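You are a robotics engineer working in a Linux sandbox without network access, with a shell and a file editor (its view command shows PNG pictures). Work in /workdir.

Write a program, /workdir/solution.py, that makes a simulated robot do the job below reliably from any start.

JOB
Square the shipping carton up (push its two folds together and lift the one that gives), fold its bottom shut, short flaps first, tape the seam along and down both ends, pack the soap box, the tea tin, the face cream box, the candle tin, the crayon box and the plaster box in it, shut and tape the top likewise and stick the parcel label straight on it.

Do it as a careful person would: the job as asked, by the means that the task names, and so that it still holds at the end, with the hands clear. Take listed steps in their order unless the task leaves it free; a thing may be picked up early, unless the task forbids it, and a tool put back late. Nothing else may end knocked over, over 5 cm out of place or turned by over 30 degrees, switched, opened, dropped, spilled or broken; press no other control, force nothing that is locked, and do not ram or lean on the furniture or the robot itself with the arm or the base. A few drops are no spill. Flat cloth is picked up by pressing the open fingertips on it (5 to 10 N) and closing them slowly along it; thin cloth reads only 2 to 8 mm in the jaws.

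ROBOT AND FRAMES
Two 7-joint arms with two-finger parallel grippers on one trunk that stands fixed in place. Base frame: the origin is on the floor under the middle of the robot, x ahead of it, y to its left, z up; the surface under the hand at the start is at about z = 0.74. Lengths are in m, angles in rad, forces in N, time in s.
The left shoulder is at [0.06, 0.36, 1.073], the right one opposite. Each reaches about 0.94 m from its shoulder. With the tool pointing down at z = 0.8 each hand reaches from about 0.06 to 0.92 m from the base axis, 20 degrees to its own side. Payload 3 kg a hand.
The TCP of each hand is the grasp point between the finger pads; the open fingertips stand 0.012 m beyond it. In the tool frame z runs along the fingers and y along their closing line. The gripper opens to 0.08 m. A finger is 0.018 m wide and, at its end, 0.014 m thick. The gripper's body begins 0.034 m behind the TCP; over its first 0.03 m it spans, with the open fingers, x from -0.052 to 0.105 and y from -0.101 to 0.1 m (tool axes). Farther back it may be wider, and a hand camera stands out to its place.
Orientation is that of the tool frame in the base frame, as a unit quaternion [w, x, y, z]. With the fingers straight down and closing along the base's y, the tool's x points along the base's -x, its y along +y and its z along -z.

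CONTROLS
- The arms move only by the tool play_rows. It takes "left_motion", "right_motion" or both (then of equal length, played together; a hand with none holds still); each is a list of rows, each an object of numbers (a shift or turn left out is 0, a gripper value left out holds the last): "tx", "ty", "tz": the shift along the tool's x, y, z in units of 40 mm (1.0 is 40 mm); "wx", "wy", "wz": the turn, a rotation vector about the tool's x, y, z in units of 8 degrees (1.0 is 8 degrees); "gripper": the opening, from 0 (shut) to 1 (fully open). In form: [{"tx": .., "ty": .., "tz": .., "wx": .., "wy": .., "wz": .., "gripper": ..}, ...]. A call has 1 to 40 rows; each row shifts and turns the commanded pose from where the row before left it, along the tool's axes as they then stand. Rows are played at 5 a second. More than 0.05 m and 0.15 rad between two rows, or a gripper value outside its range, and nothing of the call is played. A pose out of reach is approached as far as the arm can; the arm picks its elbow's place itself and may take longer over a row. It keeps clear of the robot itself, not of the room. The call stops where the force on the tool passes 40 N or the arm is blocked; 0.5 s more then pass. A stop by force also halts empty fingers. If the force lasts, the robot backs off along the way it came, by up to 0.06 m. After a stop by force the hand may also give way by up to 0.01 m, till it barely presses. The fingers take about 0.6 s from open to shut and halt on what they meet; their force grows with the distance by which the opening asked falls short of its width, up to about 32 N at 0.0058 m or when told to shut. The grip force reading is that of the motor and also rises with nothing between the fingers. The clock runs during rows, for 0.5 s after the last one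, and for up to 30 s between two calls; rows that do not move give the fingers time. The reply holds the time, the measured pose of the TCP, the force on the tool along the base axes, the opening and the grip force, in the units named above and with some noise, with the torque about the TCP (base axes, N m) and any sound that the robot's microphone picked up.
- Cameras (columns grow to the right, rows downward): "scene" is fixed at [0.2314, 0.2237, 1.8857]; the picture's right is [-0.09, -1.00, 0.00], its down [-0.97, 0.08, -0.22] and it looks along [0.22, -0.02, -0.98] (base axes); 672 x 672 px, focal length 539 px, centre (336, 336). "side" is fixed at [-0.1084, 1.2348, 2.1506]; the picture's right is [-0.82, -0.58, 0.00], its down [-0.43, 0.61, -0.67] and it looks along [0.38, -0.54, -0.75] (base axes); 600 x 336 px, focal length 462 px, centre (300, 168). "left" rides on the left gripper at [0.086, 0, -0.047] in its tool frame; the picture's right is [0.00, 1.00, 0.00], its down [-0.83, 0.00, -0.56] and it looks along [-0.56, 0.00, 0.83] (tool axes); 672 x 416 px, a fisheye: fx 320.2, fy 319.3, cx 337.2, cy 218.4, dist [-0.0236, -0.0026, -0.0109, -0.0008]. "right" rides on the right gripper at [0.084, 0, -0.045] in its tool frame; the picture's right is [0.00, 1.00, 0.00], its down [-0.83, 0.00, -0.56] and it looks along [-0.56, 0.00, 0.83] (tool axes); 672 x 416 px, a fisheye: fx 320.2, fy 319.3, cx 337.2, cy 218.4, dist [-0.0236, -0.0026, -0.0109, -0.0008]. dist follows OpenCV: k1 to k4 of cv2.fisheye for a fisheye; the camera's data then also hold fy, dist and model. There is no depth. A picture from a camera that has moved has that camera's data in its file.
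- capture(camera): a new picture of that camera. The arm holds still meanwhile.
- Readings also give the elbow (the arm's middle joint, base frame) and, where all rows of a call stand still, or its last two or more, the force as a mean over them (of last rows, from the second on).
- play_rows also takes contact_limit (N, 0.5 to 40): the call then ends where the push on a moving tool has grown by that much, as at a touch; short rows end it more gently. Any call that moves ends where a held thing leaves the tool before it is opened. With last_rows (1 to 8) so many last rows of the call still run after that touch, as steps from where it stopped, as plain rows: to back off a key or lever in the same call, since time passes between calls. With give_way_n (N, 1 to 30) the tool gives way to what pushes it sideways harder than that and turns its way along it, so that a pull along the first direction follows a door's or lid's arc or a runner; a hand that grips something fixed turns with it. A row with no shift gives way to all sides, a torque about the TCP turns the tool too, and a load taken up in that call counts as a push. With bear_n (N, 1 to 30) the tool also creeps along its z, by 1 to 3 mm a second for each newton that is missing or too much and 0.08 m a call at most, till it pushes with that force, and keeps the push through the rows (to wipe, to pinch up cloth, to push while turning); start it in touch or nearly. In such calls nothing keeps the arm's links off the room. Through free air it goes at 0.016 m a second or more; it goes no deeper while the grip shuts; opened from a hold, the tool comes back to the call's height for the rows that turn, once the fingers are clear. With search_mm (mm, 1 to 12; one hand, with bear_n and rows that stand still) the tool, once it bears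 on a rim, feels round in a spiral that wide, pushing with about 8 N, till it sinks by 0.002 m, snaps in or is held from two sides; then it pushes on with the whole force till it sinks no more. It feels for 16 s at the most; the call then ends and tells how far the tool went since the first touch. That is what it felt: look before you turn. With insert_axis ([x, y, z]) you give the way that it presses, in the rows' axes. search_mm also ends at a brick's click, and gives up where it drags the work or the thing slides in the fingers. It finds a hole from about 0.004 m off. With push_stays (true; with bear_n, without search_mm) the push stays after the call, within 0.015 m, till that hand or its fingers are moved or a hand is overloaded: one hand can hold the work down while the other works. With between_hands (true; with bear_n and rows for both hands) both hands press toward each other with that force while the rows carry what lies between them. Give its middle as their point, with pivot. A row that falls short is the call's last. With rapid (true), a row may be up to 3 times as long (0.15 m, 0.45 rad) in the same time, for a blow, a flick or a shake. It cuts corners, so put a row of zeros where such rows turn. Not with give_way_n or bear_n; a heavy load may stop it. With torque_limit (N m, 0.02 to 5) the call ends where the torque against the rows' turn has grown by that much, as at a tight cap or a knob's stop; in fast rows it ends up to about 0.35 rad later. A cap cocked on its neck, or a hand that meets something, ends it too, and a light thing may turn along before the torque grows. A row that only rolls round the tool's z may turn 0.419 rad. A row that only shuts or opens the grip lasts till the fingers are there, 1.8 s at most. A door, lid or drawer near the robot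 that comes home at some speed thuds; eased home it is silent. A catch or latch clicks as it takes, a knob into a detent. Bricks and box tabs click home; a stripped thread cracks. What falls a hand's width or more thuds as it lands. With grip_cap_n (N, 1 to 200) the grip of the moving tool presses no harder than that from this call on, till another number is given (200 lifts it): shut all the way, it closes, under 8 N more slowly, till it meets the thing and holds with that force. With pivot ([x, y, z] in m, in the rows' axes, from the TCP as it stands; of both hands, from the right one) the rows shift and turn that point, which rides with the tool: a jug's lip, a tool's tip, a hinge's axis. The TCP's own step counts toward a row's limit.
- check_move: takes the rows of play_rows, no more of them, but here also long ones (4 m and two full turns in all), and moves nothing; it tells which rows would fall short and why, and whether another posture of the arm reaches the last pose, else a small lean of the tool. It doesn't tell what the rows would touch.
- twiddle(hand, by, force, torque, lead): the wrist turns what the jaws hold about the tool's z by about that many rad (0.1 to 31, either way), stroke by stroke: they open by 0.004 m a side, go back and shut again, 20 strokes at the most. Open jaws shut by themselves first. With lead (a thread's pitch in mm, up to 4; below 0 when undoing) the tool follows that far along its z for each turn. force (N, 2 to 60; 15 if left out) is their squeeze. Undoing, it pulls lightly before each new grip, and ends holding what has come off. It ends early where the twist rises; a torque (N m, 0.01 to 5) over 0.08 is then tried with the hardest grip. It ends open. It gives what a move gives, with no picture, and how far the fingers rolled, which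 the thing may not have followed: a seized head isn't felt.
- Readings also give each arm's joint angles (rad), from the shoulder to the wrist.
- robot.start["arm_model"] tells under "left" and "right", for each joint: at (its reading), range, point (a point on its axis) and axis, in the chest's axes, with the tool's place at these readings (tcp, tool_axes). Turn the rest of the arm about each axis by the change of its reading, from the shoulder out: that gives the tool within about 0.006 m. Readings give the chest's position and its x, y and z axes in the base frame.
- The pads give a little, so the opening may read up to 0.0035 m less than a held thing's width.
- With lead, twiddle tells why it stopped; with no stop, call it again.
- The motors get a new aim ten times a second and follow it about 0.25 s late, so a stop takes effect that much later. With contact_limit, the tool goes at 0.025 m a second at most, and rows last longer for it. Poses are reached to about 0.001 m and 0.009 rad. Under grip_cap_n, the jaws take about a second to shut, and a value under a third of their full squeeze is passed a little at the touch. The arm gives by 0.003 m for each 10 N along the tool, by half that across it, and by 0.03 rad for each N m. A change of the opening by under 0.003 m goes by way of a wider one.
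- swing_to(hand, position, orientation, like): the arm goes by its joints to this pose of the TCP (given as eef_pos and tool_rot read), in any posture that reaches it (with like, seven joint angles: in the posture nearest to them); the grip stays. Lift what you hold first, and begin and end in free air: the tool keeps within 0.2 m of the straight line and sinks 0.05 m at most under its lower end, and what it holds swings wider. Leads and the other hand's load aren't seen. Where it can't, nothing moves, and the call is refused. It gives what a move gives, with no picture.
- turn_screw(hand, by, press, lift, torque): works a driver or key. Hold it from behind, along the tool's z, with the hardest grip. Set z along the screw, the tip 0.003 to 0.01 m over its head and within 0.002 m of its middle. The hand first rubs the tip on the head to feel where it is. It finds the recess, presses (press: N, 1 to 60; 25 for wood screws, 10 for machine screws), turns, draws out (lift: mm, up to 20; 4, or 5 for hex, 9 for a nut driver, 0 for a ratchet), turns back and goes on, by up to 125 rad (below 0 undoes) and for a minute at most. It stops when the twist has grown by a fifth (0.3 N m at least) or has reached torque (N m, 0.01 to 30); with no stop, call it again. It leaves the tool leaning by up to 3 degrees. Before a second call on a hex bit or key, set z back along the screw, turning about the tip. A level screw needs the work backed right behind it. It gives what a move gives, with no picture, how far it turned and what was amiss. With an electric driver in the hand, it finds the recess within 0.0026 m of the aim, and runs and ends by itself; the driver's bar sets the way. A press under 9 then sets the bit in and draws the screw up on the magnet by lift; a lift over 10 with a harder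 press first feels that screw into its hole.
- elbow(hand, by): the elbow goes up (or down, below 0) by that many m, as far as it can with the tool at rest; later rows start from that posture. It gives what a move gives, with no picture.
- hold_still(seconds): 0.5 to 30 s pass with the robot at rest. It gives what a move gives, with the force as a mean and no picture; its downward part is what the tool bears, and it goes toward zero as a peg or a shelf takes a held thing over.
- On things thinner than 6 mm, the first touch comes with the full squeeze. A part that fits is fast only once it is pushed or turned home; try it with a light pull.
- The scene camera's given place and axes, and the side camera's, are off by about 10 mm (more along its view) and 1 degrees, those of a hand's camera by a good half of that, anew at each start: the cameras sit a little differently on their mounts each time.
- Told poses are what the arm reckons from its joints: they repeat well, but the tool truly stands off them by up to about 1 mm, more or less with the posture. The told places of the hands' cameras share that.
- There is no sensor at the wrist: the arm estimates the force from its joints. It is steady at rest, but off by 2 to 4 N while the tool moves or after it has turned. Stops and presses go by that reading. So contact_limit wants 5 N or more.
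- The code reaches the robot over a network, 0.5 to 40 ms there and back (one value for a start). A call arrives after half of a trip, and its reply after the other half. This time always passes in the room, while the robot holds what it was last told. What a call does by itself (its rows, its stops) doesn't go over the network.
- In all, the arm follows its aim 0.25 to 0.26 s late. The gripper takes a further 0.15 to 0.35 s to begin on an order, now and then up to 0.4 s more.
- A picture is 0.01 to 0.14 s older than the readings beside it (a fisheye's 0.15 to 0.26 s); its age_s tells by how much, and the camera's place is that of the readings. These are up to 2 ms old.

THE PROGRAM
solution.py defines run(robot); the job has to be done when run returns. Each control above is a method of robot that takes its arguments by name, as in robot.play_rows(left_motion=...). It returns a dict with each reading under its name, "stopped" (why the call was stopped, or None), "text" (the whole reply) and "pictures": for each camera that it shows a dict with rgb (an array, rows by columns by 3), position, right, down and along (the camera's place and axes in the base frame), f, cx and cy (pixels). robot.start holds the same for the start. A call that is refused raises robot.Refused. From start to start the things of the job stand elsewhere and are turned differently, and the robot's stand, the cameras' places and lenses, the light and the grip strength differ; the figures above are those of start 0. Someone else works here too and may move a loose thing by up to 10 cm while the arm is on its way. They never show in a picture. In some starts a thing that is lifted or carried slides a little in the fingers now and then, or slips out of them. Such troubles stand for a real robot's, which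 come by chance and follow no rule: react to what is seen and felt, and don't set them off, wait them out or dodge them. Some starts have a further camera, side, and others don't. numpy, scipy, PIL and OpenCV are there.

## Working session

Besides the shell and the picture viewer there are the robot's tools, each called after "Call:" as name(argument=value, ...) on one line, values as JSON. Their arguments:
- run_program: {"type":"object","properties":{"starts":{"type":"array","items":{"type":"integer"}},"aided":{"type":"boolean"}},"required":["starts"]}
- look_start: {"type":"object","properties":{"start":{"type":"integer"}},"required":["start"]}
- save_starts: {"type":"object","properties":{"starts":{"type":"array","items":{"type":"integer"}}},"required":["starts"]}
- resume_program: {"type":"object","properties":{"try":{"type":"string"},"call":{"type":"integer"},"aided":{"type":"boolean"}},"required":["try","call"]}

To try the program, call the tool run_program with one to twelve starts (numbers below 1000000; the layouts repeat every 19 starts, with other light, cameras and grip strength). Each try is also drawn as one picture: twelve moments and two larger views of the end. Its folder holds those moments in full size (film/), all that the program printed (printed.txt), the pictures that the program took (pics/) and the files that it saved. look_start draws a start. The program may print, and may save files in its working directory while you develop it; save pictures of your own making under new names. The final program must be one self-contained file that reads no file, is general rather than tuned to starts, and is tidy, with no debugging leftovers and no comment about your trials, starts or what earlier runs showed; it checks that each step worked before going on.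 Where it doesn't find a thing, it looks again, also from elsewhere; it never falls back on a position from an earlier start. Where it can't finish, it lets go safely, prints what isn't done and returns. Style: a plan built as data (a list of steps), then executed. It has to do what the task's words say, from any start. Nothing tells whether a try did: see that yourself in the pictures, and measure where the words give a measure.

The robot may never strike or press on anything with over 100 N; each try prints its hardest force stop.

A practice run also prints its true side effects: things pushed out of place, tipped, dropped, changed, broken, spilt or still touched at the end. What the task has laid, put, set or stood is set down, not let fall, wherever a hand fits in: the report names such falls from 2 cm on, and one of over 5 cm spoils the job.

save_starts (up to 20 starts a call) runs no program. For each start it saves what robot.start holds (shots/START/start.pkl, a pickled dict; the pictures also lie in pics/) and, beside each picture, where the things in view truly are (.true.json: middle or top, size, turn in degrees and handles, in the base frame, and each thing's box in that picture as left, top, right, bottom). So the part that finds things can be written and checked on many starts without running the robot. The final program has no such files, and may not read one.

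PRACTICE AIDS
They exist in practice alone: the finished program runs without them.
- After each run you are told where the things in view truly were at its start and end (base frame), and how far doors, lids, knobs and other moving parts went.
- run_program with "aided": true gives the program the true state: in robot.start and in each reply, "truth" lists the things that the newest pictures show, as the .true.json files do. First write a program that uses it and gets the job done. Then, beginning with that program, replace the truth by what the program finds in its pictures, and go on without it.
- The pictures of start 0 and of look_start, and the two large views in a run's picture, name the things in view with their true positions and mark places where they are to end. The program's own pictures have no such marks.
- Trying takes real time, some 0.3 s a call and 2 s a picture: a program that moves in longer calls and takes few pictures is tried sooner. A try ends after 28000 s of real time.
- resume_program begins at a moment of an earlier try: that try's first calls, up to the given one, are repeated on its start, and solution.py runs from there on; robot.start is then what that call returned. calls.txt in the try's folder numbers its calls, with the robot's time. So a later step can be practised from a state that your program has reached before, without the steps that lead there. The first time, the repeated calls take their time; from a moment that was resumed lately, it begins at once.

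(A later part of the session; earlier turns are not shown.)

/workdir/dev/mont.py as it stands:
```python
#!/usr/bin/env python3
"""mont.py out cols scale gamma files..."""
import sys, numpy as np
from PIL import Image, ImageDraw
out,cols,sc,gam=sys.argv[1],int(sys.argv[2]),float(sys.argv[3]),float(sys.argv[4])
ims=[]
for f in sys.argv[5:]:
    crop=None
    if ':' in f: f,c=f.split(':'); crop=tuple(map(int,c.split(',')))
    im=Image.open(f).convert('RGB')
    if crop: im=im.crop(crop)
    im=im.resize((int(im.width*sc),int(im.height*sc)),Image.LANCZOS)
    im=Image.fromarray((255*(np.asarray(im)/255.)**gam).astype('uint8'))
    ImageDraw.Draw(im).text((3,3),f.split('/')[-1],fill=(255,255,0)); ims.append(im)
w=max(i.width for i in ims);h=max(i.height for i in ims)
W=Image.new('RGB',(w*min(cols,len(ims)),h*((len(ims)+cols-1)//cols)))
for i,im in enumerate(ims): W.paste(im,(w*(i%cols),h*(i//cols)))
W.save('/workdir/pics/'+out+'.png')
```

```bash
cd /workdir && dev/lg 070_start72 23 23 | cut -c1-170 | head -7; dev/lg 070_start69 36 36 | cut -c1-170 | head -12; dev/lg 070_start68 27 32 | cut -c1-150 | sed -n '1,22p' | grep -v "^==";  dev/lg 070_start68 32 32 | cut -c1-150 | head -3; dev/lg 070_start56 2 2 | cut -c1-150 | head -19
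```

```text
--- 070_start72
== 23 pack the plaster box (call 372,cpu 81,12:11)
 #373 play11 t=592.9 L(.682,.371,.846) F(-1,4,-2) o58.0 R(.280,-.069,1.125) F(1,-2,1) o80.0 | 
ITEM plas (.689,.369,-15) err [ 1. -0. 0.] -1
 #376 play1 t=594.9 R(.280,-.069,1.125) F(1,-2,1) o80.0 | 
 #377 play1 t=595.7 L(.681,.371,.801) F(-2,3,-1) o58.0 | 
 #378 play1 t=598.0 L(.681,.371,.757) F(0,1,0) o58.4 | 
--- 070_start69
== 36 lay it on the carton (call 442,cpu 96,12:17)
 #443 play10 t=746.0 L(.533,.051,.924) F(-0,-1,-1) o19.8 | 
 #444 play4 t=747.3 L(.532,.051,.868) F(-1,0,0) o19.8 | 
 #445 play2 t=748.2 L(.533,.051,.862) F(0,0,1) o19.8 | 
 #446 play1 t=748.9 L(.533,.051,.860) F(-0,0,0) o19.8 | 
 #447 play1 t=749.6 L(.533,.051,.860) F(-2,1,5) o19.8 | 
 #448 play1 t=750.7 R(.449,.049,.876) F(-0,0,2) o6.6 | parcel=494,52,861,-89,9 
 #449 play10 t=751.6 R(.444,.048,.878) F(-1,-2,2) o6.6 | parcel=499,53,858,-88,14 STOP stopped in row 2 (left hand): the force on the tool passed its limit at 40 N
TROUBLE lay_label:2389>retreat:492
Trouble in the step 'lay it on the carton': stopped in row 2 (left hand): the force on the tool passed its limit at 40 N
 #451 play1 t=752.6 L(.533,.051,.860) F(-1,-0,-1) o29.7 | 
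--- 070_start68
WAY right .07 swings 1 [-0. -.5 .7 2.6 .7 .7 -.8] [-1.6 -1.3 1.6 2.2 2.1 2. -3.2]
 #432 play1 t=739.6 R(.408,-.046,1.094) F(0,-0,-6) o.0 | 
 #433 swin t=743.5 R(.572,-.065,.998) F(-2,-1,-7) o.0 | 
 #434 play1 t=744.2 R(.571,-.066,.958) F(-1,-1,-6) o.0 | 
 #435 play20 t=748.8 L(.489,.072,.968) F(3,0,1) o80.0 | 
 #436 play6 t=750.5 L(.487,.082,.858) F(2,-1,3) o80.0 R(.570,-.041,.940) F(-1,-0,-7) o.0 | ltf=88 rtf=89 
 #437 play10 t=753.1 R(.567,.054,.912) F(0,-3,-4) o.0 | btf=44 
 #438 play3 t=754.2 L(.486,.113,.978) F(2,-1,0) o80.0 | ltf=86 rtf=87 
 #439 play5 t=755.8 R(.566,.075,.864) F(-1,2,2) o.0 | btf=90 rtf=90 teati=571,135,768,-86,0 
WAY left .37 swings 1 [-.3 -.1 .7 2.5 1. .7 1.2] [ 2. -1.1 -1.4 2.3 -.8 1.5 1.1]
 #440 play3 t=762.7 L(.487,.113,1.077) F(2,1,-1) o60.0 | 
 #441 swin t=767.2 L(.439,.184,1.069) F(1,-0,0) o60.0 | 
 #442 play3 t=768.3 L(.439,.183,.968) F(1,0,0) o60.0 | 
 #443 play14 t=771.5 L(.434,.103,.888) F(4,2,5) o60.2 | ftf=55 ltf=90 candle=482,128,760,-151,0 plaste=485,53,756,-88,0 
 #444 play1 t=772.2 L(.434,.103,.888) F(4,2,6) o60.2 | 
TROUBLE fold_long:1959>bear:496
Trouble in the step 'fold the top's long flaps': an arm fell short
 #446 play1 t=774.3 R(.566,.076,.867) F(1,0,1) o9.0 | C=483,177,792,1,90 soapb=569,52,761,-90,0 teati=570,132,768,-87,0 facec=394,130,768,-105,0 crayo
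 #447 play13 t=777.4 L(.433,.104,1.068) F(1,-0,0) o60.0 R(.566,.073,1.061) F(-1,-2,-6) o10.0 | btf=52 ftf=16 ltf=87 rtf=88 C=475,167,792,5,90 soapb=57
WAY right .05 swings 1 [-1.4 -1.2 1.4 1.9 2. 1.7 -2.8] [ 0. -.4 .7 2.6 .6 .7 -.8]
--- 070_start68
== 32 put the tape gun back (call 507,cpu 144,12:21)
WAY right .64 swings 2 [-1. .3 1.8 2.8 2.2 1. -.5] [ 1.1 .3 -.6 2.3 .3 .6 .3]
--- 070_start56
== 2 make room round the flat carton (call 20,cpu 16,11:54)
WAY right .07 swings 1 [ .5 -.3 -.2 2.3 .1 1.3 -.3] [ .3 1. .9 1.3 -.7 1. -.4]
 #21 play9 t=35.7 L(.330,.266,.968) F(0,1,-2) o3.1 | 
 #22 play1 t=37.0 R(.450,-.200,1.140) F(2,-2,0) o3.5 | 
 #23 swin t=39.5 R(.528,.047,1.050) F(1,-0,1) o3.5 | 
 #24 swin t=40.7 R(.521,.176,1.010) F(0,-3,-0) o3.5 | 
 #25 play5 t=42.8 R(.533,.265,1.007) F(-2,-7,-0) o3.5 | 
 #26 play1 t=43.7 R(.534,.264,.990) F(0,-1,1) o3.5 | STOP stopped in row 1 (right hand): the force on the tool passed its limit at 40 N
TROUBLE lay_out:1739>reach:509
Trouble in the step 'make room round the flat carton': stopped in row 1 (right hand): the force on the tool passed its limit at 40 N
 #28 play1 t=44.8 L(.329,.268,.968) F(-1,1,-2) o13.3 | 
 #29 play1 t=46.7 R(.534,.265,.989) F(0,-1,0) o13.7 | 
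 #30 play7 t=48.6 L(.330,.269,1.068) F(-1,0,-2) o13.3 R(.534,.265,1.069) F(-1,-0,-0) o13.7 | 
== 2 make room round the flat carton (call 30,cpu 17,11:55)
 #31 play3 t=50.4 L(.328,.269,.967) F(-0,3,-4) o4.3 R(.534,.267,.966) F(0,-2,2) o3.1 | 
FLAT (.375,.273,-3) err [-2. 2.] 0
WAY right .20 swings 0
WAY left .19 swings 1 [-.2 -.5 .4 2.8 .5 1.2 -1.7] [-.5 .2 .7 2.8 .4 .5 -1.8]
```

```bash
cd /workdir && grep -h -o "the commanded pose now li.*" runs/070_start72/calls.txt runs/0*/printed.txt | sort | uniq | head -3; ls shots/11/pics shots/14/pics shots/5/pics | grep png | tr '\n' ' '; python3 dev/mont.py m 2 0.9 0.8 shots/11/pics/000_scene.png shots/0/pics/000_side.png
```

```text
the commanded pose now lies on the row's line, as far along as the tool got
000_left.png 000_right.png 000_scene.png 000_side.png 000_left.png 000_right.png 000_scene.png 000_side.png 000_left.png 000_right.png 000_scene.png 000_side.png 
```

View /workdir/pics/m.png

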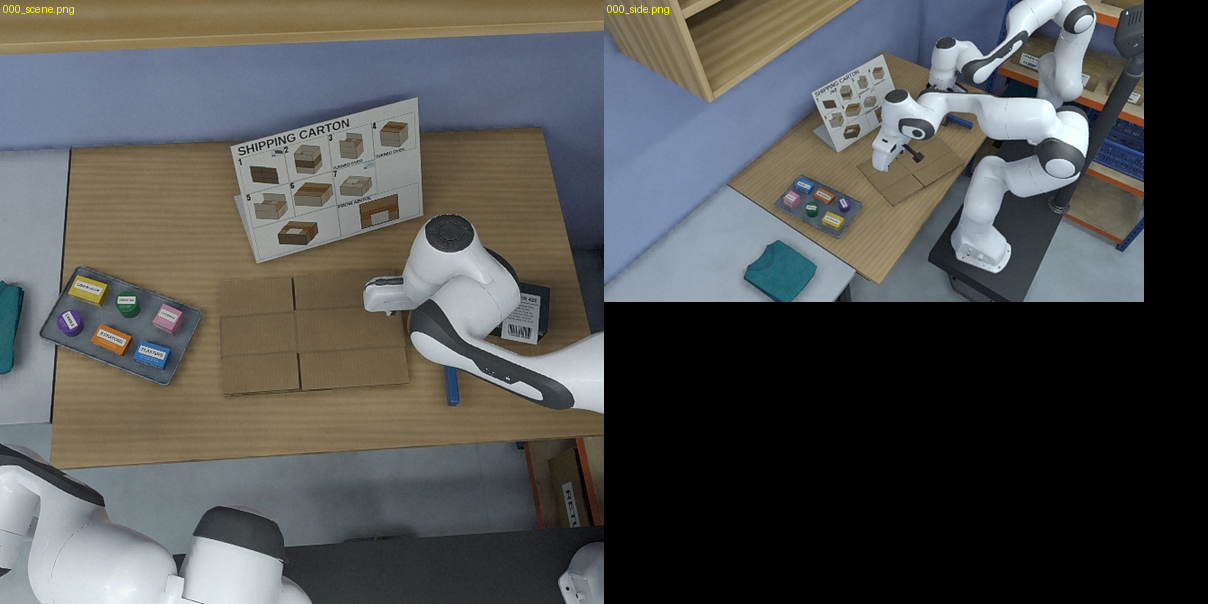

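```bash
cd /workdir; wc -l src/*.py; cat src/a_base.py src/e_room.py
```

```text
   218 src/a_base.py
   478 src/b_arm.py
   292 src/c_view.py
   262 src/d_find.py
    27 src/e_room.py
    23 src/f_eyes.py
   190 src/g_poses.py
   991 src/h_job.py
  2481 total
"""Sets up a flat shipping carton, tapes its bottom, packs it, tapes its top and labels it.

The file has four parts: geometry, motion (Arm, Rig), sight (View, Eyes) and the job, whose
steps are listed in PLAN at the end.  Poses are 4 x 4 matrices in the base frame, lengths are
in metres, and angles are in degrees except for joint angles.
"""
import itertools
import math
from collections import Counter, namedtuple
from contextlib import suppress

import cv2
import numpy as np
from scipy.ndimage import maximum_filter1d
from scipy.optimize import least_squares
from scipy.spatial.transform import Rotation

# ---------------------------------------------------------------------------- geometry

X, Y, Z = np.eye(3)
HANDS = ("left", "right")
inv, norm = np.linalg.inv, np.linalg.norm


class Trouble(Exception):
    """A step did not come out as it should."""


class FellShort(Trouble):
    """An arm did not get to its aim."""


def vec(*values):
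    return np.array(values, float)


def unit(v):
    return v / norm(v, axis=-1, keepdims=True)


def sin(angle):
    return np.sin(np.radians(angle))


def cos(angle):
    return np.cos(np.radians(angle))


def pose(position=(0, 0, 0), rotation=np.eye(3)):
    matrix = np.eye(4)
    matrix[:3, :3], matrix[:3, 3] = rotation, position
    return matrix


def shift(x=0.0, y=0.0, z=0.0):
    return pose((x, y, z))


def lifted(frame, by):
    return shift(z=by) @ frame


def turn(axis, angle):
    return pose(rotation=cv2.Rodrigues(axis * math.radians(angle))[0])


def level(x, y, z, yaw):
    """An upright frame, turned about the vertical."""
    return shift(x, y, z) @ turn(Z, yaw)


def axes(z, x):
    """The frame with this z axis whose x axis lies nearest to x."""
    z = unit(z)
    x = unit(x - z * (x @ z))
    return pose(rotation=np.column_stack([x, np.cross(z, x), z]))


def yaw_of(frame):
    return math.degrees(math.atan2(frame[1, 0], frame[0, 0]))


def wrap(angle, period=360):
    return (angle + period / 2) % period - period / 2


def apply(frame, points):
    return np.asarray(points) @ frame[:3, :3].T + frame[:3, 3]


def apart(a, b):
    """The distance and the angle between two poses."""
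    cosine = (np.trace(a[:3, :3].T @ b[:3, :3]) - 1) / 2
    return norm(a[:3, 3] - b[:3, 3]), math.degrees(math.acos(np.clip(cosine, -1, 1)))


def between(a, b, share):
    swing = Rotation.from_matrix(a[:3, :3].T @ b[:3, :3]).as_rotvec()
    return pose(a[:3, 3] + share * (b[:3, 3] - a[:3, 3]),
                a[:3, :3] @ Rotation.from_rotvec(swing * share).as_matrix())


def sweep(start, end, step):
    """Evenly spaced values from start to end, no farther apart than step."""
    return np.linspace(start, end, math.ceil(abs(end - start) / step) + 1)


class Box:
    """A solid between two corners of a frame."""

    def __init__(self, frame, low, high):
        low, high = vec(*low), vec(*high)
        self.frame, self.half = frame @ pose((low + high) / 2), np.abs(high - low) / 2

    def local(self, points):
        return (points - self.frame[:3, 3]) @ self.frame[:3, :3]

    def distance(self, points):
        beyond = np.abs(self.local(points)) - self.half
        return norm(np.maximum(beyond, 0), axis=-1) + np.minimum(beyond.max(-1), 0)

    def entry(self, eye, points):
        """At what share of the way from the eye to each point this box begins; infinite if it is missed."""
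        start, half = self.local(eye), np.maximum(self.half - 0.0012, 0.0002)
        way = self.local(points) - start + 1e-12
        a, b = (-half - start) / way, (half - start) / way
        enters, leaves = np.minimum(a, b).max(-1), np.maximum(a, b).min(-1)
        return np.where((enters < leaves) & (leaves > 0), enters, np.inf)


class Drum(Box):
    """The upright cylinder inside a box."""

    def distance(self, points):
        local = self.local(points)
        beyond = np.stack([norm(local[..., :2], axis=-1), np.abs(local[..., 2])], -1) - self.half[1:]
        return norm(np.maximum(beyond, 0), axis=-1) + np.minimum(beyond.max(-1), 0)


# ---------------------------------------------------------------------------- the things

TABLE = 0.74
TABLE_DEPTH, TABLE_WIDTH = 0.76, 1.2
TRAY_FLOOR = TABLE + 0.004

# The carton's inside.  Its frames have x along its length and y across it.
LENGTH, WIDTH, HEIGHT, CARD = 0.24, 0.17, 0.102, 0.0035
FLAT_TOP = 0.0125
LABEL_LENGTH, LABEL_WIDTH, FEEDER_TOP = 0.114, 0.076, TABLE + 0.075

# A pair of flaps: their outward direction, their hinges' distance from the middle and height
# over the rim, their length, half their width, and the place of the first of them in SIDES.
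Flaps = namedtuple("Flaps", "out hinge height length half first")
SHORT = Flaps(X, (LENGTH + CARD) / 2, -0.004, 0.0855, 0.082, 0)
LONG = Flaps(Y, (WIDTH + CARD) / 2, 0.0, 0.0855, 0.118, 2)
SIDES = ((SHORT, -1), (SHORT, 1), (LONG, -1), (LONG, 1))
UPRIGHT_RIM = TABLE + CARD / 2 + HEIGHT
UPTURNED_RIM = TABLE + LONG.length + HEIGHT
FLOOR = TABLE + 0.0075


class Carton(namedtuple("Carton", "frame skew upper lower taped", defaults=[(0,) * 4, (0,) * 4, False])):
    """The opened carton: the middle of its upper rim, how far it is out of square, how far the upper
    and lower flaps are folded inward (in the order of SIDES), and whether the upper seam is taped."""

    @classmethod
    def lying(cls, flat, angle):
        """The flat carton, once its short walls are raised to this angle."""
        middle = shift(LONG.hinge * cos(angle), -HEIGHT / 2, CARD / 2 + LONG.hinge * sin(angle))
        return cls(flat @ middle @ turn(X, 90), 90 - angle)

    def panels(self):
        """Wall, upper and lower flap of each side: a frame on its hinge, half its width, its length."""
        across = vec(sin(self.skew), cos(self.skew), 0)
        for (flaps, side), upper, lower in zip(SIDES, self.upper, self.lower):
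            out, along = (X, across) if flaps is SHORT else (across, -X)
            wall = self.frame @ pose(side * flaps.hinge * out + flaps.height * Z) @ axes(Z, side * along)
            foot = wall @ shift(z=-HEIGHT - 2 * flaps.height)
            yield foot, SHORT.hinge + LONG.hinge - flaps.hinge, HEIGHT + 2 * flaps.height
            yield wall @ turn(X, -upper), flaps.half, flaps.length
            yield foot @ turn(X, lower - 180), flaps.half, flaps.length

    def boxes(self):
        return [Box(frame, (-half, -CARD / 2, 0), (half, CARD / 2, length)) for frame, half, length in self.panels()]


# The tape gun's frame: the middle of its handle, x toward the roller, z up as it lies.
GUN_HEIGHT = TABLE + 0.029
ROLL, ROLL_RADIUS, CORE_RADIUS = vec(0.130, 0.026, 0.024), 0.054, 0.037
ROLLER = vec(0.235, -0.033, 0)


class Item(namedtuple("Item", "name colour size shape row side place", defaults=[None])):
    """A thing to be packed.  It is gripped across its second size; row and side say where it goes,
    along and across the carton; place is the middle of its foot."""

    def restings(self):
        """As it stands, and on each side that it may fall on."""
        length, width, height = self.size
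        sizes = [(length, height, width)] + [(height, width, length)] * (length > width)
        return [self] + [self._replace(size=size, shape=self.shape.replace("tin", "lying tin")) for size in sizes]

    def turns(self):
        """The turns after which it looks the same."""
        return range(0, 360, 15 if self.shape == "tin" else 90 if self.size[0] == self.size[1] else 180)

    def box(self):
        solid = Drum if self.shape == "tin" else Box
        return solid(self.place, vec(*self.size) * (-0.5, -0.5, 0), vec(*self.size) * (0.5, 0.5, 1))


SOAP = Item("soap box", "yellow", (0.075, 0.048, 0.028), "box", 1, -1)
TEA = Item("tea tin", "green", (0.050, 0.050, 0.042), "tin", 1, 1)
CREAM = Item("face cream box", "pink", (0.048, 0.048, 0.042), "box", -1, 1)
CANDLE = Item("candle tin", "purple", (0.052, 0.052, 0.034), "tin", 0, 1)
CRAYONS = Item("crayon box", "orange", (0.078, 0.045, 0.020), "box", -1, -1)
PLASTERS = Item("plaster box", "blue", (0.070, 0.044, 0.026), "box", 0, -1)
ITEMS = (SOAP, TEA, CREAM, CANDLE, CRAYONS, PLASTERS)


def furniture(table):
    """The table, the robot's stand, the rack at the table's right end and the shelf over its far side."""
    return {"table": [Box(table, (0, 0.6, -0.1), (0.8, -TABLE_WIDTH, 0))],
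            "stand": [Box(pose(), (-0.2, -0.05, 0.7), (-0.11, 0.05, 2)), Box(pose(), (-0.3, -0.5, 0), (0.17, 0.5, TABLE))],
            "rack": [Box(table, (-1, -TABLE_WIDTH, -0.7), (0.8, -2, 1.3))],
            "shelf": [Box(table, (0.58, 1, 0.56), (1, -2, 0.9))]}


def tray_boxes(tray):
    return [Box(shift(z=TABLE - tray[2, 3]) @ tray, (-0.162, -0.097, 0), (0.162, 0.097, 0.016))]


def leaflet_boxes(leaflet):
    return [Box(leaflet @ turn(Y, 20), (0, -0.215, 0), (0.18, 0.215, 0.283))]


def gun_boxes(gun):
    return [Box(gun, (-0.06, -0.012, -0.029), (0.08, 0.012, 0.018)),
            Drum(gun, (0.076, -0.028, -0.029), (0.184, 0.08, 0.029)),
            Box(gun, (0.17, -0.046, -0.029), (0.248, 0, 0.029))]


def feeder_boxes(label):
    return [Box(label, (-0.034, -0.06, TABLE - FEEDER_TOP), (0.085, 0.06, 0)),
            Box(label, (-LABEL_LENGTH / 2, -LABEL_WIDTH / 2, -0.003), (0, LABEL_WIDTH / 2, 0.001))]
```

```bash
cd /workdir; cat src/b_arm.py
```

```text
# ---------------------------------------------------------------------------- motion

TIP, FINGER_WIDTH, FINGER, OPEN = 0.012, 0.018, 0.014, 0.08
DOWN = axes(-Z, -X)
NO_BALLS = np.zeros((0, 4))
ROW_TIME, TOP_SPEED, TOP_SPIN = 0.2, 0.24, 42
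GIVE = 0.00035  # how far an arm yields to each newton
JOLT = 35  # a touch of so many newtons ends a move that is meant to press


def other(hand):
    return HANDS[hand == "left"]


def own_side(hand):
    return 1 if hand == "left" else -1


def beads(a, b, radius):
    """Balls (x, y, z, radius) in a row; the robot and its load are modelled by these."""
    count = int(norm(np.subtract(a, b)) / radius * 1.2) + 2
    return [(*centre, radius) for centre in np.linspace(a, b, count)]


def placed(frame, balls):
    return np.column_stack([apply(frame, balls[:, :3]), balls[:, 3]])


def clearances(balls, boxes):
    return np.min([box.distance(balls[..., :3]) for box in boxes], axis=0) - balls[..., 3]


def clearance(balls, boxes):
    return clearances(balls, boxes).min(-1)


def spacing(one, two):
    a, b = one[..., :, None, :], two[..., None, :, :]
    return (norm(a[..., :3] - b[..., :3], axis=-1) - a[..., 3] - b[..., 3]).min((-1, -2))


def hand_balls(opening=OPEN):
    fingers = [(0, side * (opening / 2 + y), z, radius) for side in (-1, 1)
               for y, z, radius in ((0.007, 0.002, 0.011), (0.016, -0.02, 0.013))]
    return np.array(fingers + beads((0, -0.08, -0.056), (0, 0.08, -0.056), 0.024)
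                    + beads((0, -0.075, -0.08), (0, 0.075, -0.08), 0.031)
                    + [(-0.034, 0, -0.064, 0.024), (0.089, 0, -0.057, 0.017), (0.052, 0, -0.082, 0.014)])


def steps(start, path, speed=TOP_SPEED, spin=TOP_SPIN):
    """The poses, one for each row, that lead from start through the path."""
    return [between(a, b, share) for a, b in zip([start, *path], path)
            for share in np.linspace(0, 1, row_count(a, b, speed, spin) + 1)[1:]]


def row_count(a, b, speed, spin):
    distance, angle = apart(a, b)
    return max(1, math.ceil(max(distance / speed, angle / spin) / ROW_TIME - 1e-6))


def by_hand(*paths):
    """For each hand that has a pose or a path, a list of poses."""
    return {hand: list(np.reshape(path, (-1, 4, 4))) for hand, path in zip(HANDS, paths) if path is not None}


def in_step(*series):
    """The series made equally long: a shorter one waits at its end."""
    times = np.arange(max(map(len, series)))
    return [each[np.minimum(times, len(each) - 1)] for each in series]


class Arm:
    """A model of one arm, to foresee its joints.  Joints come as arrays of n postures by 7."""

    JOINTS = ((0, 0, 0), (0, 0, -90), (0, 0.316, 90), (0.0825, 0, 90),
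              (-0.0825, 0.384, -90), (0, 0, 90), (0.088, 0, 90), (0, 0.207, 0))
    EASY = vec(-0.5, 0, 2.2, 0, 1.2)
    LINKS = (beads((0, 0, -0.3), (0, 0, -0.05), 0.07),
             beads((0, 0, -0.07), (0, 0, 0.07), 0.06) + beads((0, -0.07, 0.03), (0, -0.16, 0), 0.06),
             beads((0, 0, -0.14), (0, 0, -0.07), 0.06) + beads((0.03, 0.03, -0.04), (0.08, 0.05, 0), 0.056),
             beads((0, 0, -0.06), (0, 0, 0.06), 0.056) + beads((-0.04, 0.04, 0.03), (-0.0825, 0.1, 0), 0.056),
             beads((0, 0, -0.28), (0, 0, -0.21), 0.056) + beads((0, 0.06, -0.17), (0, 0.085, -0.05), 0.032)
             + beads((0, 0.04, 0), (0, 0.075, 0), 0.058),
             beads((0, 0, -0.01), (0, 0, 0.015), 0.048) + beads((0.088, 0.04, 0), (0.088, -0.015, 0), 0.045),
             beads((0, 0, 0.03), (0, 0, 0.075), 0.043) + beads((0.03, 0.03, 0.082), (0.05, 0.05, 0.082), 0.024))
    AT_SHOULDER = len(LINKS[0]) + 4

    def __init__(self, hand, model, chest):
        self.mirror = m = 1 if hand == "right" else -1
        self.signs = vec(m, 1, m, -1, m, -1, m)
        self.zeros = vec(0, 0, 0, 0, 0, 4, m, 4 - m) * math.pi / 4
        self.low, self.high = np.transpose(model["range"])
        self.shoulder = vec(*chest) + model["point"][0]
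        self.offsets = [turn(X, twist) @ shift(a, 0, d) for a, d, twist in self.JOINTS]
        self.shape = np.concatenate([link * (vec(1, 1, m, 1) if k % 2 else vec(1, m, 1, 1))
                                     for k, link in enumerate(self.LINKS)])
        self.owner = [k for k, link in enumerate(self.LINKS) for _ in link]

    def frames(self, joints):
        angles = np.pad(joints * self.signs, ((0, 0), (0, 1))) + self.zeros
        spins = np.tile(np.eye(4), angles.shape + (1, 1))
        spins[..., 0, 0] = spins[..., 1, 1] = np.cos(angles)
        spins[..., 1, 0], spins[..., 0, 1] = np.sin(angles), -np.sin(angles)
        frame = pose(self.shoulder)
        for k, offset in enumerate(self.offsets):
            spins[:, k] = frame = frame @ offset @ spins[:, k]
        return spins

    def balls(self, joints, carried=NO_BALLS):
        """The links, and with them what is carried in the tool's frame."""
        shape = np.concatenate([self.shape, carried])
        frames = self.frames(joints)[:, self.owner + [7] * len(carried)]
        centres = np.einsum("nkij,kj->nki", frames[..., :3, :3], shape[:, :3]) + frames[..., :3, 3]
        return np.concatenate([centres, np.broadcast_to(shape[:, 3:], centres.shape[:2] + (1,))], -1)

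    def span(self, tool):
        """How far the wrist is from the shoulder."""
        return norm(apply(tool, (0, 0, -0.207)) - self.shoulder)

    def margin(self, joints):
        return np.minimum(joints - self.low, self.high - joints).min(-1)

    def follow(self, joints, path):
        """The joints along a path, when they move as little as they can, and the worst miss."""
        trail, miss = [], np.zeros(len(joints))
        for goal in path:
            for _ in range(3):
                frames = self.frames(joints)
                tool, spin = frames[:, 7], frames[:, :7, :3, 2] * self.signs[:, None]
                twist = goal[:3, :3] @ tool[:, :3, :3].transpose(0, 2, 1)
                twist = (twist - twist.transpose(0, 2, 1))[:, (2, 0, 1), (1, 2, 0)] / 2
                error = np.concatenate([goal[:3, 3] - tool[:, :3, 3], twist], 1)
                rates = np.concatenate([np.cross(spin, tool[:, None, :3, 3] - frames[:, :7, :3, 3]), spin], 2)
                for _ in range(2):
                    damped = rates.transpose(0, 2, 1) @ rates + 1e-4 * np.eye(6)
                    change = (rates @ np.linalg.solve(damped, error[..., None]))[..., 0]
                    rates[(joints + change < self.low) | (joints + change > self.high)] = 0
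                change /= np.maximum(1, np.abs(change).max(1, keepdims=True) / 0.4)
                joints = np.clip(joints + change, self.low, self.high)
            miss = np.maximum(miss, norm(error, axis=1))
            trail.append(joints)
        return np.array(trail), miss

    def postures(self, tool):
        """Postures all round the elbow's circle that put the tool at this pose."""
        m, z = self.mirror, tool[:3, 2]
        q7 = np.linspace(self.low[6], self.high[6], 400)
        x6 = -np.cos(q7)[:, None] * tool[:3, 0] + np.sin(m * q7)[:, None] * tool[:3, 1]
        wrist = tool[:3, 3] - 0.207 * z - 0.088 * x6 - self.shoulder
        span, way = norm(wrist, axis=1), unit(wrist)
        upper, fore = math.hypot(0.316, 0.0825), math.hypot(0.384, 0.0825)
        found = []
        with np.errstate(invalid="ignore"):
            at_wrist, at_shoulder = (np.arccos((a * a + span ** 2 - b * b) / (2 * a * span)) + math.asin(0.0825 / a)
                                     for a, b in ((fore, upper), (upper, fore)))
            aside, ahead = (way * x6).sum(1), way @ z
            for flip in (1, -1):
                q6 = np.arctan2(aside, ahead) + flip * np.arccos(np.cos(at_wrist) / np.hypot(aside, ahead))
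                z5 = np.cos(q6)[:, None] * z + np.sin(q6)[:, None] * x6
                z4, z6 = unit(np.cross(way, z5)), np.cross(x6, z)
                z3 = np.cos(at_shoulder)[:, None] * way - np.sin(at_shoulder)[:, None] * np.cross(z4, way)
                q5 = np.arctan2((np.cross(z4, z6) * z5).sum(1), (z4 * z6).sum(1))
                for lean in (1, -1):
                    q1 = np.arctan2(lean * z3[:, 1], lean * z3[:, 0])
                    z2 = np.column_stack([-np.sin(q1), np.cos(q1), 0 * q1])
                    q3 = np.arctan2((np.cross(z2, z4) * z3).sum(1), (z2 * z4).sum(1))
                    found.append(np.column_stack([m * q1, lean * np.arccos(z3[:, 2]), m * q3,
                                                  at_wrist + at_shoulder, m * q5, q6, q7]))
            found = np.concatenate(found)
            return found[(self.margin(found) > 0) & (np.abs(found[:, 2]) < 1.6)]


# How a hand gets somewhere: rows, swings to postures, more rows; the joints foreseen on the way
# and at each pose of the path that follows.
Way = namedtuple("Way", "strain before swings after trail work path", defaults=[None] * 6)


class Rig:
    """Moves the hands through poses given in the base frame."""

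    def __init__(self, robot):
        self.robot, self.reply = robot, robot.start
        self.arms = {h: Arm(h, robot.start["arm_model"][h], robot.start["chest position"]) for h in HANDS}
        self.aim = {hand: self.tool(hand) for hand in HANDS}
        self.load = {hand: NO_BALLS for hand in HANDS}
        self.room = furniture(shift(0.2, 0.66, TABLE))  # at its tightest, till it has been seen
        self.heard = []

    def tool(self, hand):
        w, x, y, z = self.reply[hand + "_tool_rot"]
        return pose(self.reply[hand + "_eef_pos"], Rotation.from_quat([x, y, z, w]).as_matrix())

    def joints(self, hand):
        return np.array([self.reply[hand + "_joint angles"]])

    def force(self, hand):
        return vec(*self.reply[hand + "_force"])

    def opening(self, hand):
        return self.reply[hand + "_opening"]

    def boxes(self, but=()):
        return [box for name, boxes in self.room.items() if name not in but for box in boxes]

    def carried(self, hand):
        return np.concatenate([hand_balls(self.opening(hand)), self.load[hand]])

    def body(self, hand, joints=None):
        return self.arms[hand].balls(self.joints(hand) if joints is None else joints, self.carried(hand))

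    def note(self, reply):
        self.reply = reply
        for text in reply["text"].splitlines():
            if text.startswith("heard:"):
                self.heard += text[6:].replace(",", " ").split()

    def wait(self, seconds=0.5):
        self.note(self.robot.hold_still(seconds=seconds))

    def jaws(self, hand, opening):
        self.note(self.robot.play_rows(**{hand + "_motion": [{"gripper": min(opening / OPEN, 1)}]}))
        return self.opening(hand)

    def play(self, poses, jaws=None, **options):
        """Plays a row for each pose.  False if it ended at a touch that was asked for."""
        count = max(map(len, poses.values()))
        for first in range(0, count, 40):
            motions = {}
            for hand, path in poses.items():
                rows = motions[hand + "_motion"] = []
                for k in range(first, min(first + 40, count)):
                    goal = path[min(k, len(path) - 1)]
                    step, self.aim[hand] = inv(self.aim[hand]) @ goal, goal
                    values = np.r_[step[:3, 3] / 0.04, Rotation.from_matrix(step[:3, :3]).as_rotvec(True) / 8]
                    rows.append(dict(zip(("tx", "ty", "tz", "wx", "wy", "wz"), values.tolist())))
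                    if jaws and hand in jaws:
                        rows[-1]["gripper"] = min(jaws[hand] / OPEN, 1)
            self.note(self.robot.play_rows(**motions, **options))
            stop = self.reply["stopped"]
            if stop or any(apart(self.tool(hand), self.aim[hand])[0] > 0.025 for hand in poses):
                self.halt(poses)
                if "contact_limit" in options:
                    return False
                raise Trouble(stop) if stop else FellShort("an arm fell short")
        return True

    def halt(self, hands):
        """These hands stay where they got to.  A lost load also stops the other one, which takes up its aim again."""
        idle = {hand: [self.aim[hand]] for hand in HANDS
                if hand not in hands and "left the tool" in (self.reply["stopped"] or "")}
        self.aim.update({hand: self.tool(hand) for hand in (*hands, *idle)})
        if idle:
            self.play(idle)

    def go(self, left=None, right=None, speed=TOP_SPEED, spin=TOP_SPIN, jaws=None, **options):
        """Moves straight from pose to pose; two hands keep in step."""
        paths = by_hand(left, right)
        poses = {hand: [self.aim[hand]] for hand in paths}
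        for k in range(max(map(len, paths.values()))):
            legs = {hand: (poses[hand][-1], path[min(k, len(path) - 1)]) for hand, path in paths.items()}
            count = max(row_count(a, b, speed, spin) for a, b in legs.values())
            for hand, (a, b) in legs.items():
                poses[hand] += [between(a, b, (n + 1) / count) for n in range(count)]
        return self.play({hand: path[1:] for hand, path in poses.items()}, jaws, **options)

    def rise(self, *hands, by=0.06, **options):
        self.go(**{hand: shift(z=by) @ self.aim[hand] for hand in hands}, **options)

    def retreat(self, **paths):
        """Backs off along a path, as far as the arm can follow it."""
        with suppress(FellShort):
            self.go(**paths)

    def bear(self, hand, onto, force):
        """Lowers the hand onto a level face, till it presses with about this force."""
        self.go(**{hand: lifted(onto, 0.004)}, speed=0.08)
        wanted = self.force(hand)[2] + force
        self.go(**{hand: lifted(onto, -0.002)}, speed=0.015, contact_limit=JOLT)
        for _ in range(5):
            missing = wanted - self.force(hand)[2]
            if missing > 2:
                self.rise(hand, by=-min(GIVE * missing, 0.004), speed=0.012, contact_limit=JOLT)

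    def reach(self, left=None, right=None, jaws=None):
        """Brings the hands through free air to where their paths begin, in postures that suit the paths."""
        paths = by_hand(left, right)
        for _ in range(3):
            with suppress(FellShort):
                self.travel(self.ways(paths), jaws)
            for _ in range(2):
                if all(apart(self.tool(hand), path[0])[0] < 0.006 for hand, path in paths.items()):
                    return
                self.wait()
            self.aim.update({hand: self.tool(hand) for hand in paths})
        raise FellShort("an arm does not get to its work")

    def ways(self, paths):
        """A way for each hand; the first is planned anew if it leaves the second no room."""
        ways = {}
        for hand in [*paths, *paths][:2 * len(paths) - 1]:
            if hand not in ways or ways[other(hand)].strain > 0.1:
                work = ways[other(hand)].work if ways else None if len(paths) == 2 else self.joints(other(hand))
                ways[hand] = self.way(hand, paths[hand], len(paths) == 1, work)
        for hand, way in ways.items():
            if way.strain > 0.6:
                raise Trouble(f"the {hand} arm finds no clear way")
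        return ways

    def travel(self, ways, jaws):
        """Both hands go together if they keep clear of each other so, else one after the other."""
        groups = [tuple(ways)]
        if len(ways) == 2:
            one, two = (self.body(hand, ways[hand].trail) for hand in HANDS)
            together = spacing(*in_step(one, two))
            if together.min() < min(0.03, *together[[0, -1]]) - 0.005 or any(way.swings for way in ways.values()):
                left_first = min(spacing(one, two[0]).min(), spacing(one[-1], two).min())
                right_first = min(spacing(one[0], two).min(), spacing(one, two[-1]).min())
                groups = [("left",), ("right",)][::1 if left_first > right_first else -1]
                if max(left_first, right_first) < min(0.005, *together[[0, -1]]) - 0.002:
                    for hand, in groups:
                        self.travel(self.ways({hand: ways[hand].path}), jaws)
                    return
        for group in groups:
            if any(ways[hand].before for hand in group):
                self.play({hand: ways[hand].before for hand in group}, jaws)
            for hand in group:
                for posture in ways[hand].swings:
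                    self.swing(hand, posture)
                if ways[hand].after:
                    self.play({hand: ways[hand].after}, jaws)

    def swing(self, hand, posture, splits=2):
        """Goes to a posture by the joints; in parts, and at last by rows, where a swing is refused."""
        *track, goal = self.arms[hand].frames(np.linspace(self.joints(hand)[0], posture, 6)[1:])[:, 7]
        x, y, z, w = Rotation.from_matrix(goal[:3, :3]).as_quat().tolist()
        try:
            self.note(self.robot.swing_to(hand=hand, position=goal[:3, 3].tolist(), orientation=[w, x, y, z],
                                          like=posture.tolist()))
        except self.robot.Refused:
            if splits:
                self.swing(hand, (self.joints(hand)[0] + posture) / 2, splits - 1)
                self.swing(hand, posture, splits - 1)
            else:
                self.go(**{hand: [*track, goal]})
        self.aim[hand], stop = goal, self.reply["stopped"]
        if stop:
            self.halt([hand])
            raise Trouble(stop)

    def strain(self, hand, trail, miss):
        """For each of n trails: 0 if it is followed well clear of the joints' ends and of the room."""
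        arm = self.arms[hand]
        links = arm.balls(trail.reshape(-1, 7))[:, Arm.AT_SHOULDER:]
        room, carton = (clearance(links, boxes).reshape(trail.shape[:2]).min(0)
                        for boxes in (self.boxes(but=("carton",)), self.room.get("carton") or self.room["table"]))
        return (50 * np.maximum(miss - 0.002, 0) + np.maximum(0.1 - arm.margin(trail).min(0), 0)
                + 10 * np.maximum(0.02 - room, 0) + 8 * np.clip(0.015 - carton, 0, 0.03))

    def effort(self, hand, path):
        """The least strain with which the arm can follow a path."""
        arm = self.arms[hand]
        ends = arm.postures(path[0])
        if not len(ends):
            return np.inf
        return self.strain(hand, *arm.follow(ends[::len(ends) // 20 + 1], steps(path[0], path))).min()

    def easiest(self, hand, paths, costs=None):
        """Of several paths, which may have costs of their own, the one that suits the arm best."""
        costs = np.add(costs or 0, [apart(self.aim[hand], path[0])[1] / 3000 for path in paths])
        least, best = np.inf, 0
        for k in np.argsort(costs):
            if costs[k] < least:
                least, best = min((least, best), (costs[k] + self.effort(hand, paths[k]), k))
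        if least == np.inf:
            raise Trouble(f"the {hand} arm does not reach")
        return paths[best]

    def crowding(self, hand, trail, alone, every=1, room=0.025):
        """0 for each trail that keeps as clear of the room, and of an arm that stays, as its ends allow."""
        balls = self.body(hand, trail.reshape(-1, 7)).reshape(*trail.shape[:-1], -1, 4)
        links = len(self.arms[hand].shape)
        parts = [clearances(balls[..., part, :][..., ::every, :], self.boxes())
                 for part in (slice(Arm.AT_SHOULDER, links), slice(links, None))]
        if alone:
            parts.append(spacing(balls[..., ::2 * every - 1, :], self.body(other(hand))[0, ::2 * every - 1])[..., None])

        def shortfall(gaps):
            ends = gaps[[0, -1]].min(0)
            wanted = np.minimum(ends, np.clip(ends.min(-1, keepdims=True), 0.003, room))
            return np.maximum(wanted - 0.003 - gaps.min(0), 0).max(-1)

        return 10 * sum(map(shortfall, parts))

    def jostling(self, hand, work, other_work):
        """0 if, at work, each arm's links keep clear of the other arm and its hand."""
        if other_work is None:
            return 0
        one, two = in_step(self.body(hand, work), self.body(other(hand), other_work))
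        links = len(self.arms[hand].shape)
        gap = spacing(one[:, :links], two).min()
        if len(other_work) > 1:
            gap = min(gap, spacing(one, two[:, :links]).min())
        return min(10 * max(0.02 - gap, 0), 0.4)

    def way(self, hand, path, alone, other_work):
        """The plainest way to the path's beginning that leaves the arm fit for the path."""
        marks = np.cumsum([len(steps(a, [b])) for a, b in zip([path[0], *path], path)])
        best, rows = Way(np.inf), steps(path[0], path)
        for enough, ways in ((0.03, self.ways_by_rows), (0.08, self.ways_by_swings)):
            for batch in ways(hand, rows, alone):
                for way in batch:
                    if way.strain < best.strain - 0.01:
                        work = way.work[marks - 1]
                        strain = (way.strain + self.crowding(hand, way.trail, alone)
                                  + self.jostling(hand, work, other_work))
                        if strain < best.strain - 0.01:
                            best = way._replace(strain=strain, work=work, path=path)
                if best.strain < enough:
                    return best
            if best.strain < 0.08:
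                return best
        if best.work is None:
            raise Trouble(f"the {hand} arm does not reach")
        return best

    def ways_by_rows(self, hand, work, alone):
        start = self.aim[hand]
        for route in self.routes(start, work[0]):
            rows = steps(start, route)
            gaps = clearance(np.array([placed(row, self.carried(hand)) for row in [start, *rows]]), self.boxes())
            if gaps.min() > min(0.025, *gaps[[0, -1]]) - 0.03:
                trail, miss = self.arms[hand].follow(self.joints(hand), [start] + rows + work)
                there = trail[:len(rows) + 1, 0]
                strain = self.strain(hand, trail[len(rows) // 3:], miss)[0] + max(abs(there[-1, 2]) - 1.2, 0)
                yield [Way(strain, rows, [], [], there, trail[len(there):, 0])]

    def ways_by_swings(self, hand, work, alone):
        """Straight swings first, then those by way of an easy posture, then by way of scattered ones."""
        arm, start, now = self.arms[hand], self.aim[hand], self.joints(hand)
        scatter = np.random.default_rng(0)
        for lift, tidy, spread in (*itertools.product((0.04, 0.1, 0.17), (0, 0.6), [0]), (0, 0.3, 0),
                                   (0.06, 0.4, 0.5), (0.14, 0.4, 0.6)):
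            up, down = steps(start, [lifted(start, lift)]), steps(lifted(work[0], lift), work[:1])
            ends = arm.postures(lifted(work[0], lift))
            rising, miss = arm.follow(now, up)
            if not len(ends) or lift and miss[0] > 0.004:
                continue
            ends = ends[::len(ends) // 50 + 1]
            trail, miss = arm.follow(ends, down + work)
            strains = (self.strain(hand, trail, miss) + 0.02 + (tidy + spread) / 40
                       + 0.02 * np.abs(trail[..., 2]).max(0) + 0.004 * norm(ends - now, axis=1))
            chosen = np.repeat(np.argsort(strains)[:24], 8 if spread else 1)
            middles = (rising[-1] + ends[chosen]) / 2 + scatter.normal(0, spread, (len(chosen), 7))
            middles[:, 1:6] += tidy * (Arm.EASY - middles[:, 1:6])
            middles = np.clip(middles, arm.low + 0.03, arm.high - 0.03)
            swings = np.concatenate([np.linspace(rising[-1], middles, 9), np.linspace(middles, ends[chosen], 9)[1:]])
            strains = np.maximum(strains[chosen], self.strain(hand, swings[3:], 0) + 0.03)
            wide = self.crowding(hand, swings, alone, every=2, room=0.06)
            yield [Way(strains[k] + wide[k] / 10, up, [middles[k], ends[chosen[k]]][not tidy:], down,
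                       np.concatenate([now, rising[:, 0], swings[:, k], trail[:len(down), chosen[k]]]),
                       trail[len(down):, chosen[k]]) for k in np.argsort(strains + wide)[:24]]

    @staticmethod
    def routes(start, goal):
        """Straight, then ever higher, then drawn in toward the robot; turning either way round."""
        spin = Rotation.from_matrix(goal[:3, :3] @ start[:3, :3].T).as_rotvec(True)[2]
        rounds = [0, -math.copysign(360, spin)][:1 + (abs(spin) > 50)]
        top = max(start[2, 3], goal[2, 3])
        for rise, draw in ((None, 0), (0, 0), (0.07, 0), (0.14, 0), (0.04, 0.12), (0.22, 0)):
            a, b = (end if rise is None else shift(z=top + rise - end[2, 3]) @ end for end in (start, goal))
            for extra in rounds:
                middle = [between(a, b, share) for share in (1 / 3, 2 / 3)]
                middle = [pose(m[:3, 3] - draw * X, turn(Z, extra * (k + 1) / 3)[:3, :3] @ m[:3, :3])
                          for k, m in enumerate(middle) if extra or draw]
                route = [start, a, *middle, b, goal]
                yield [to for at, to in zip(route, route[1:]) if not np.allclose(at, to)] or [goal]
```

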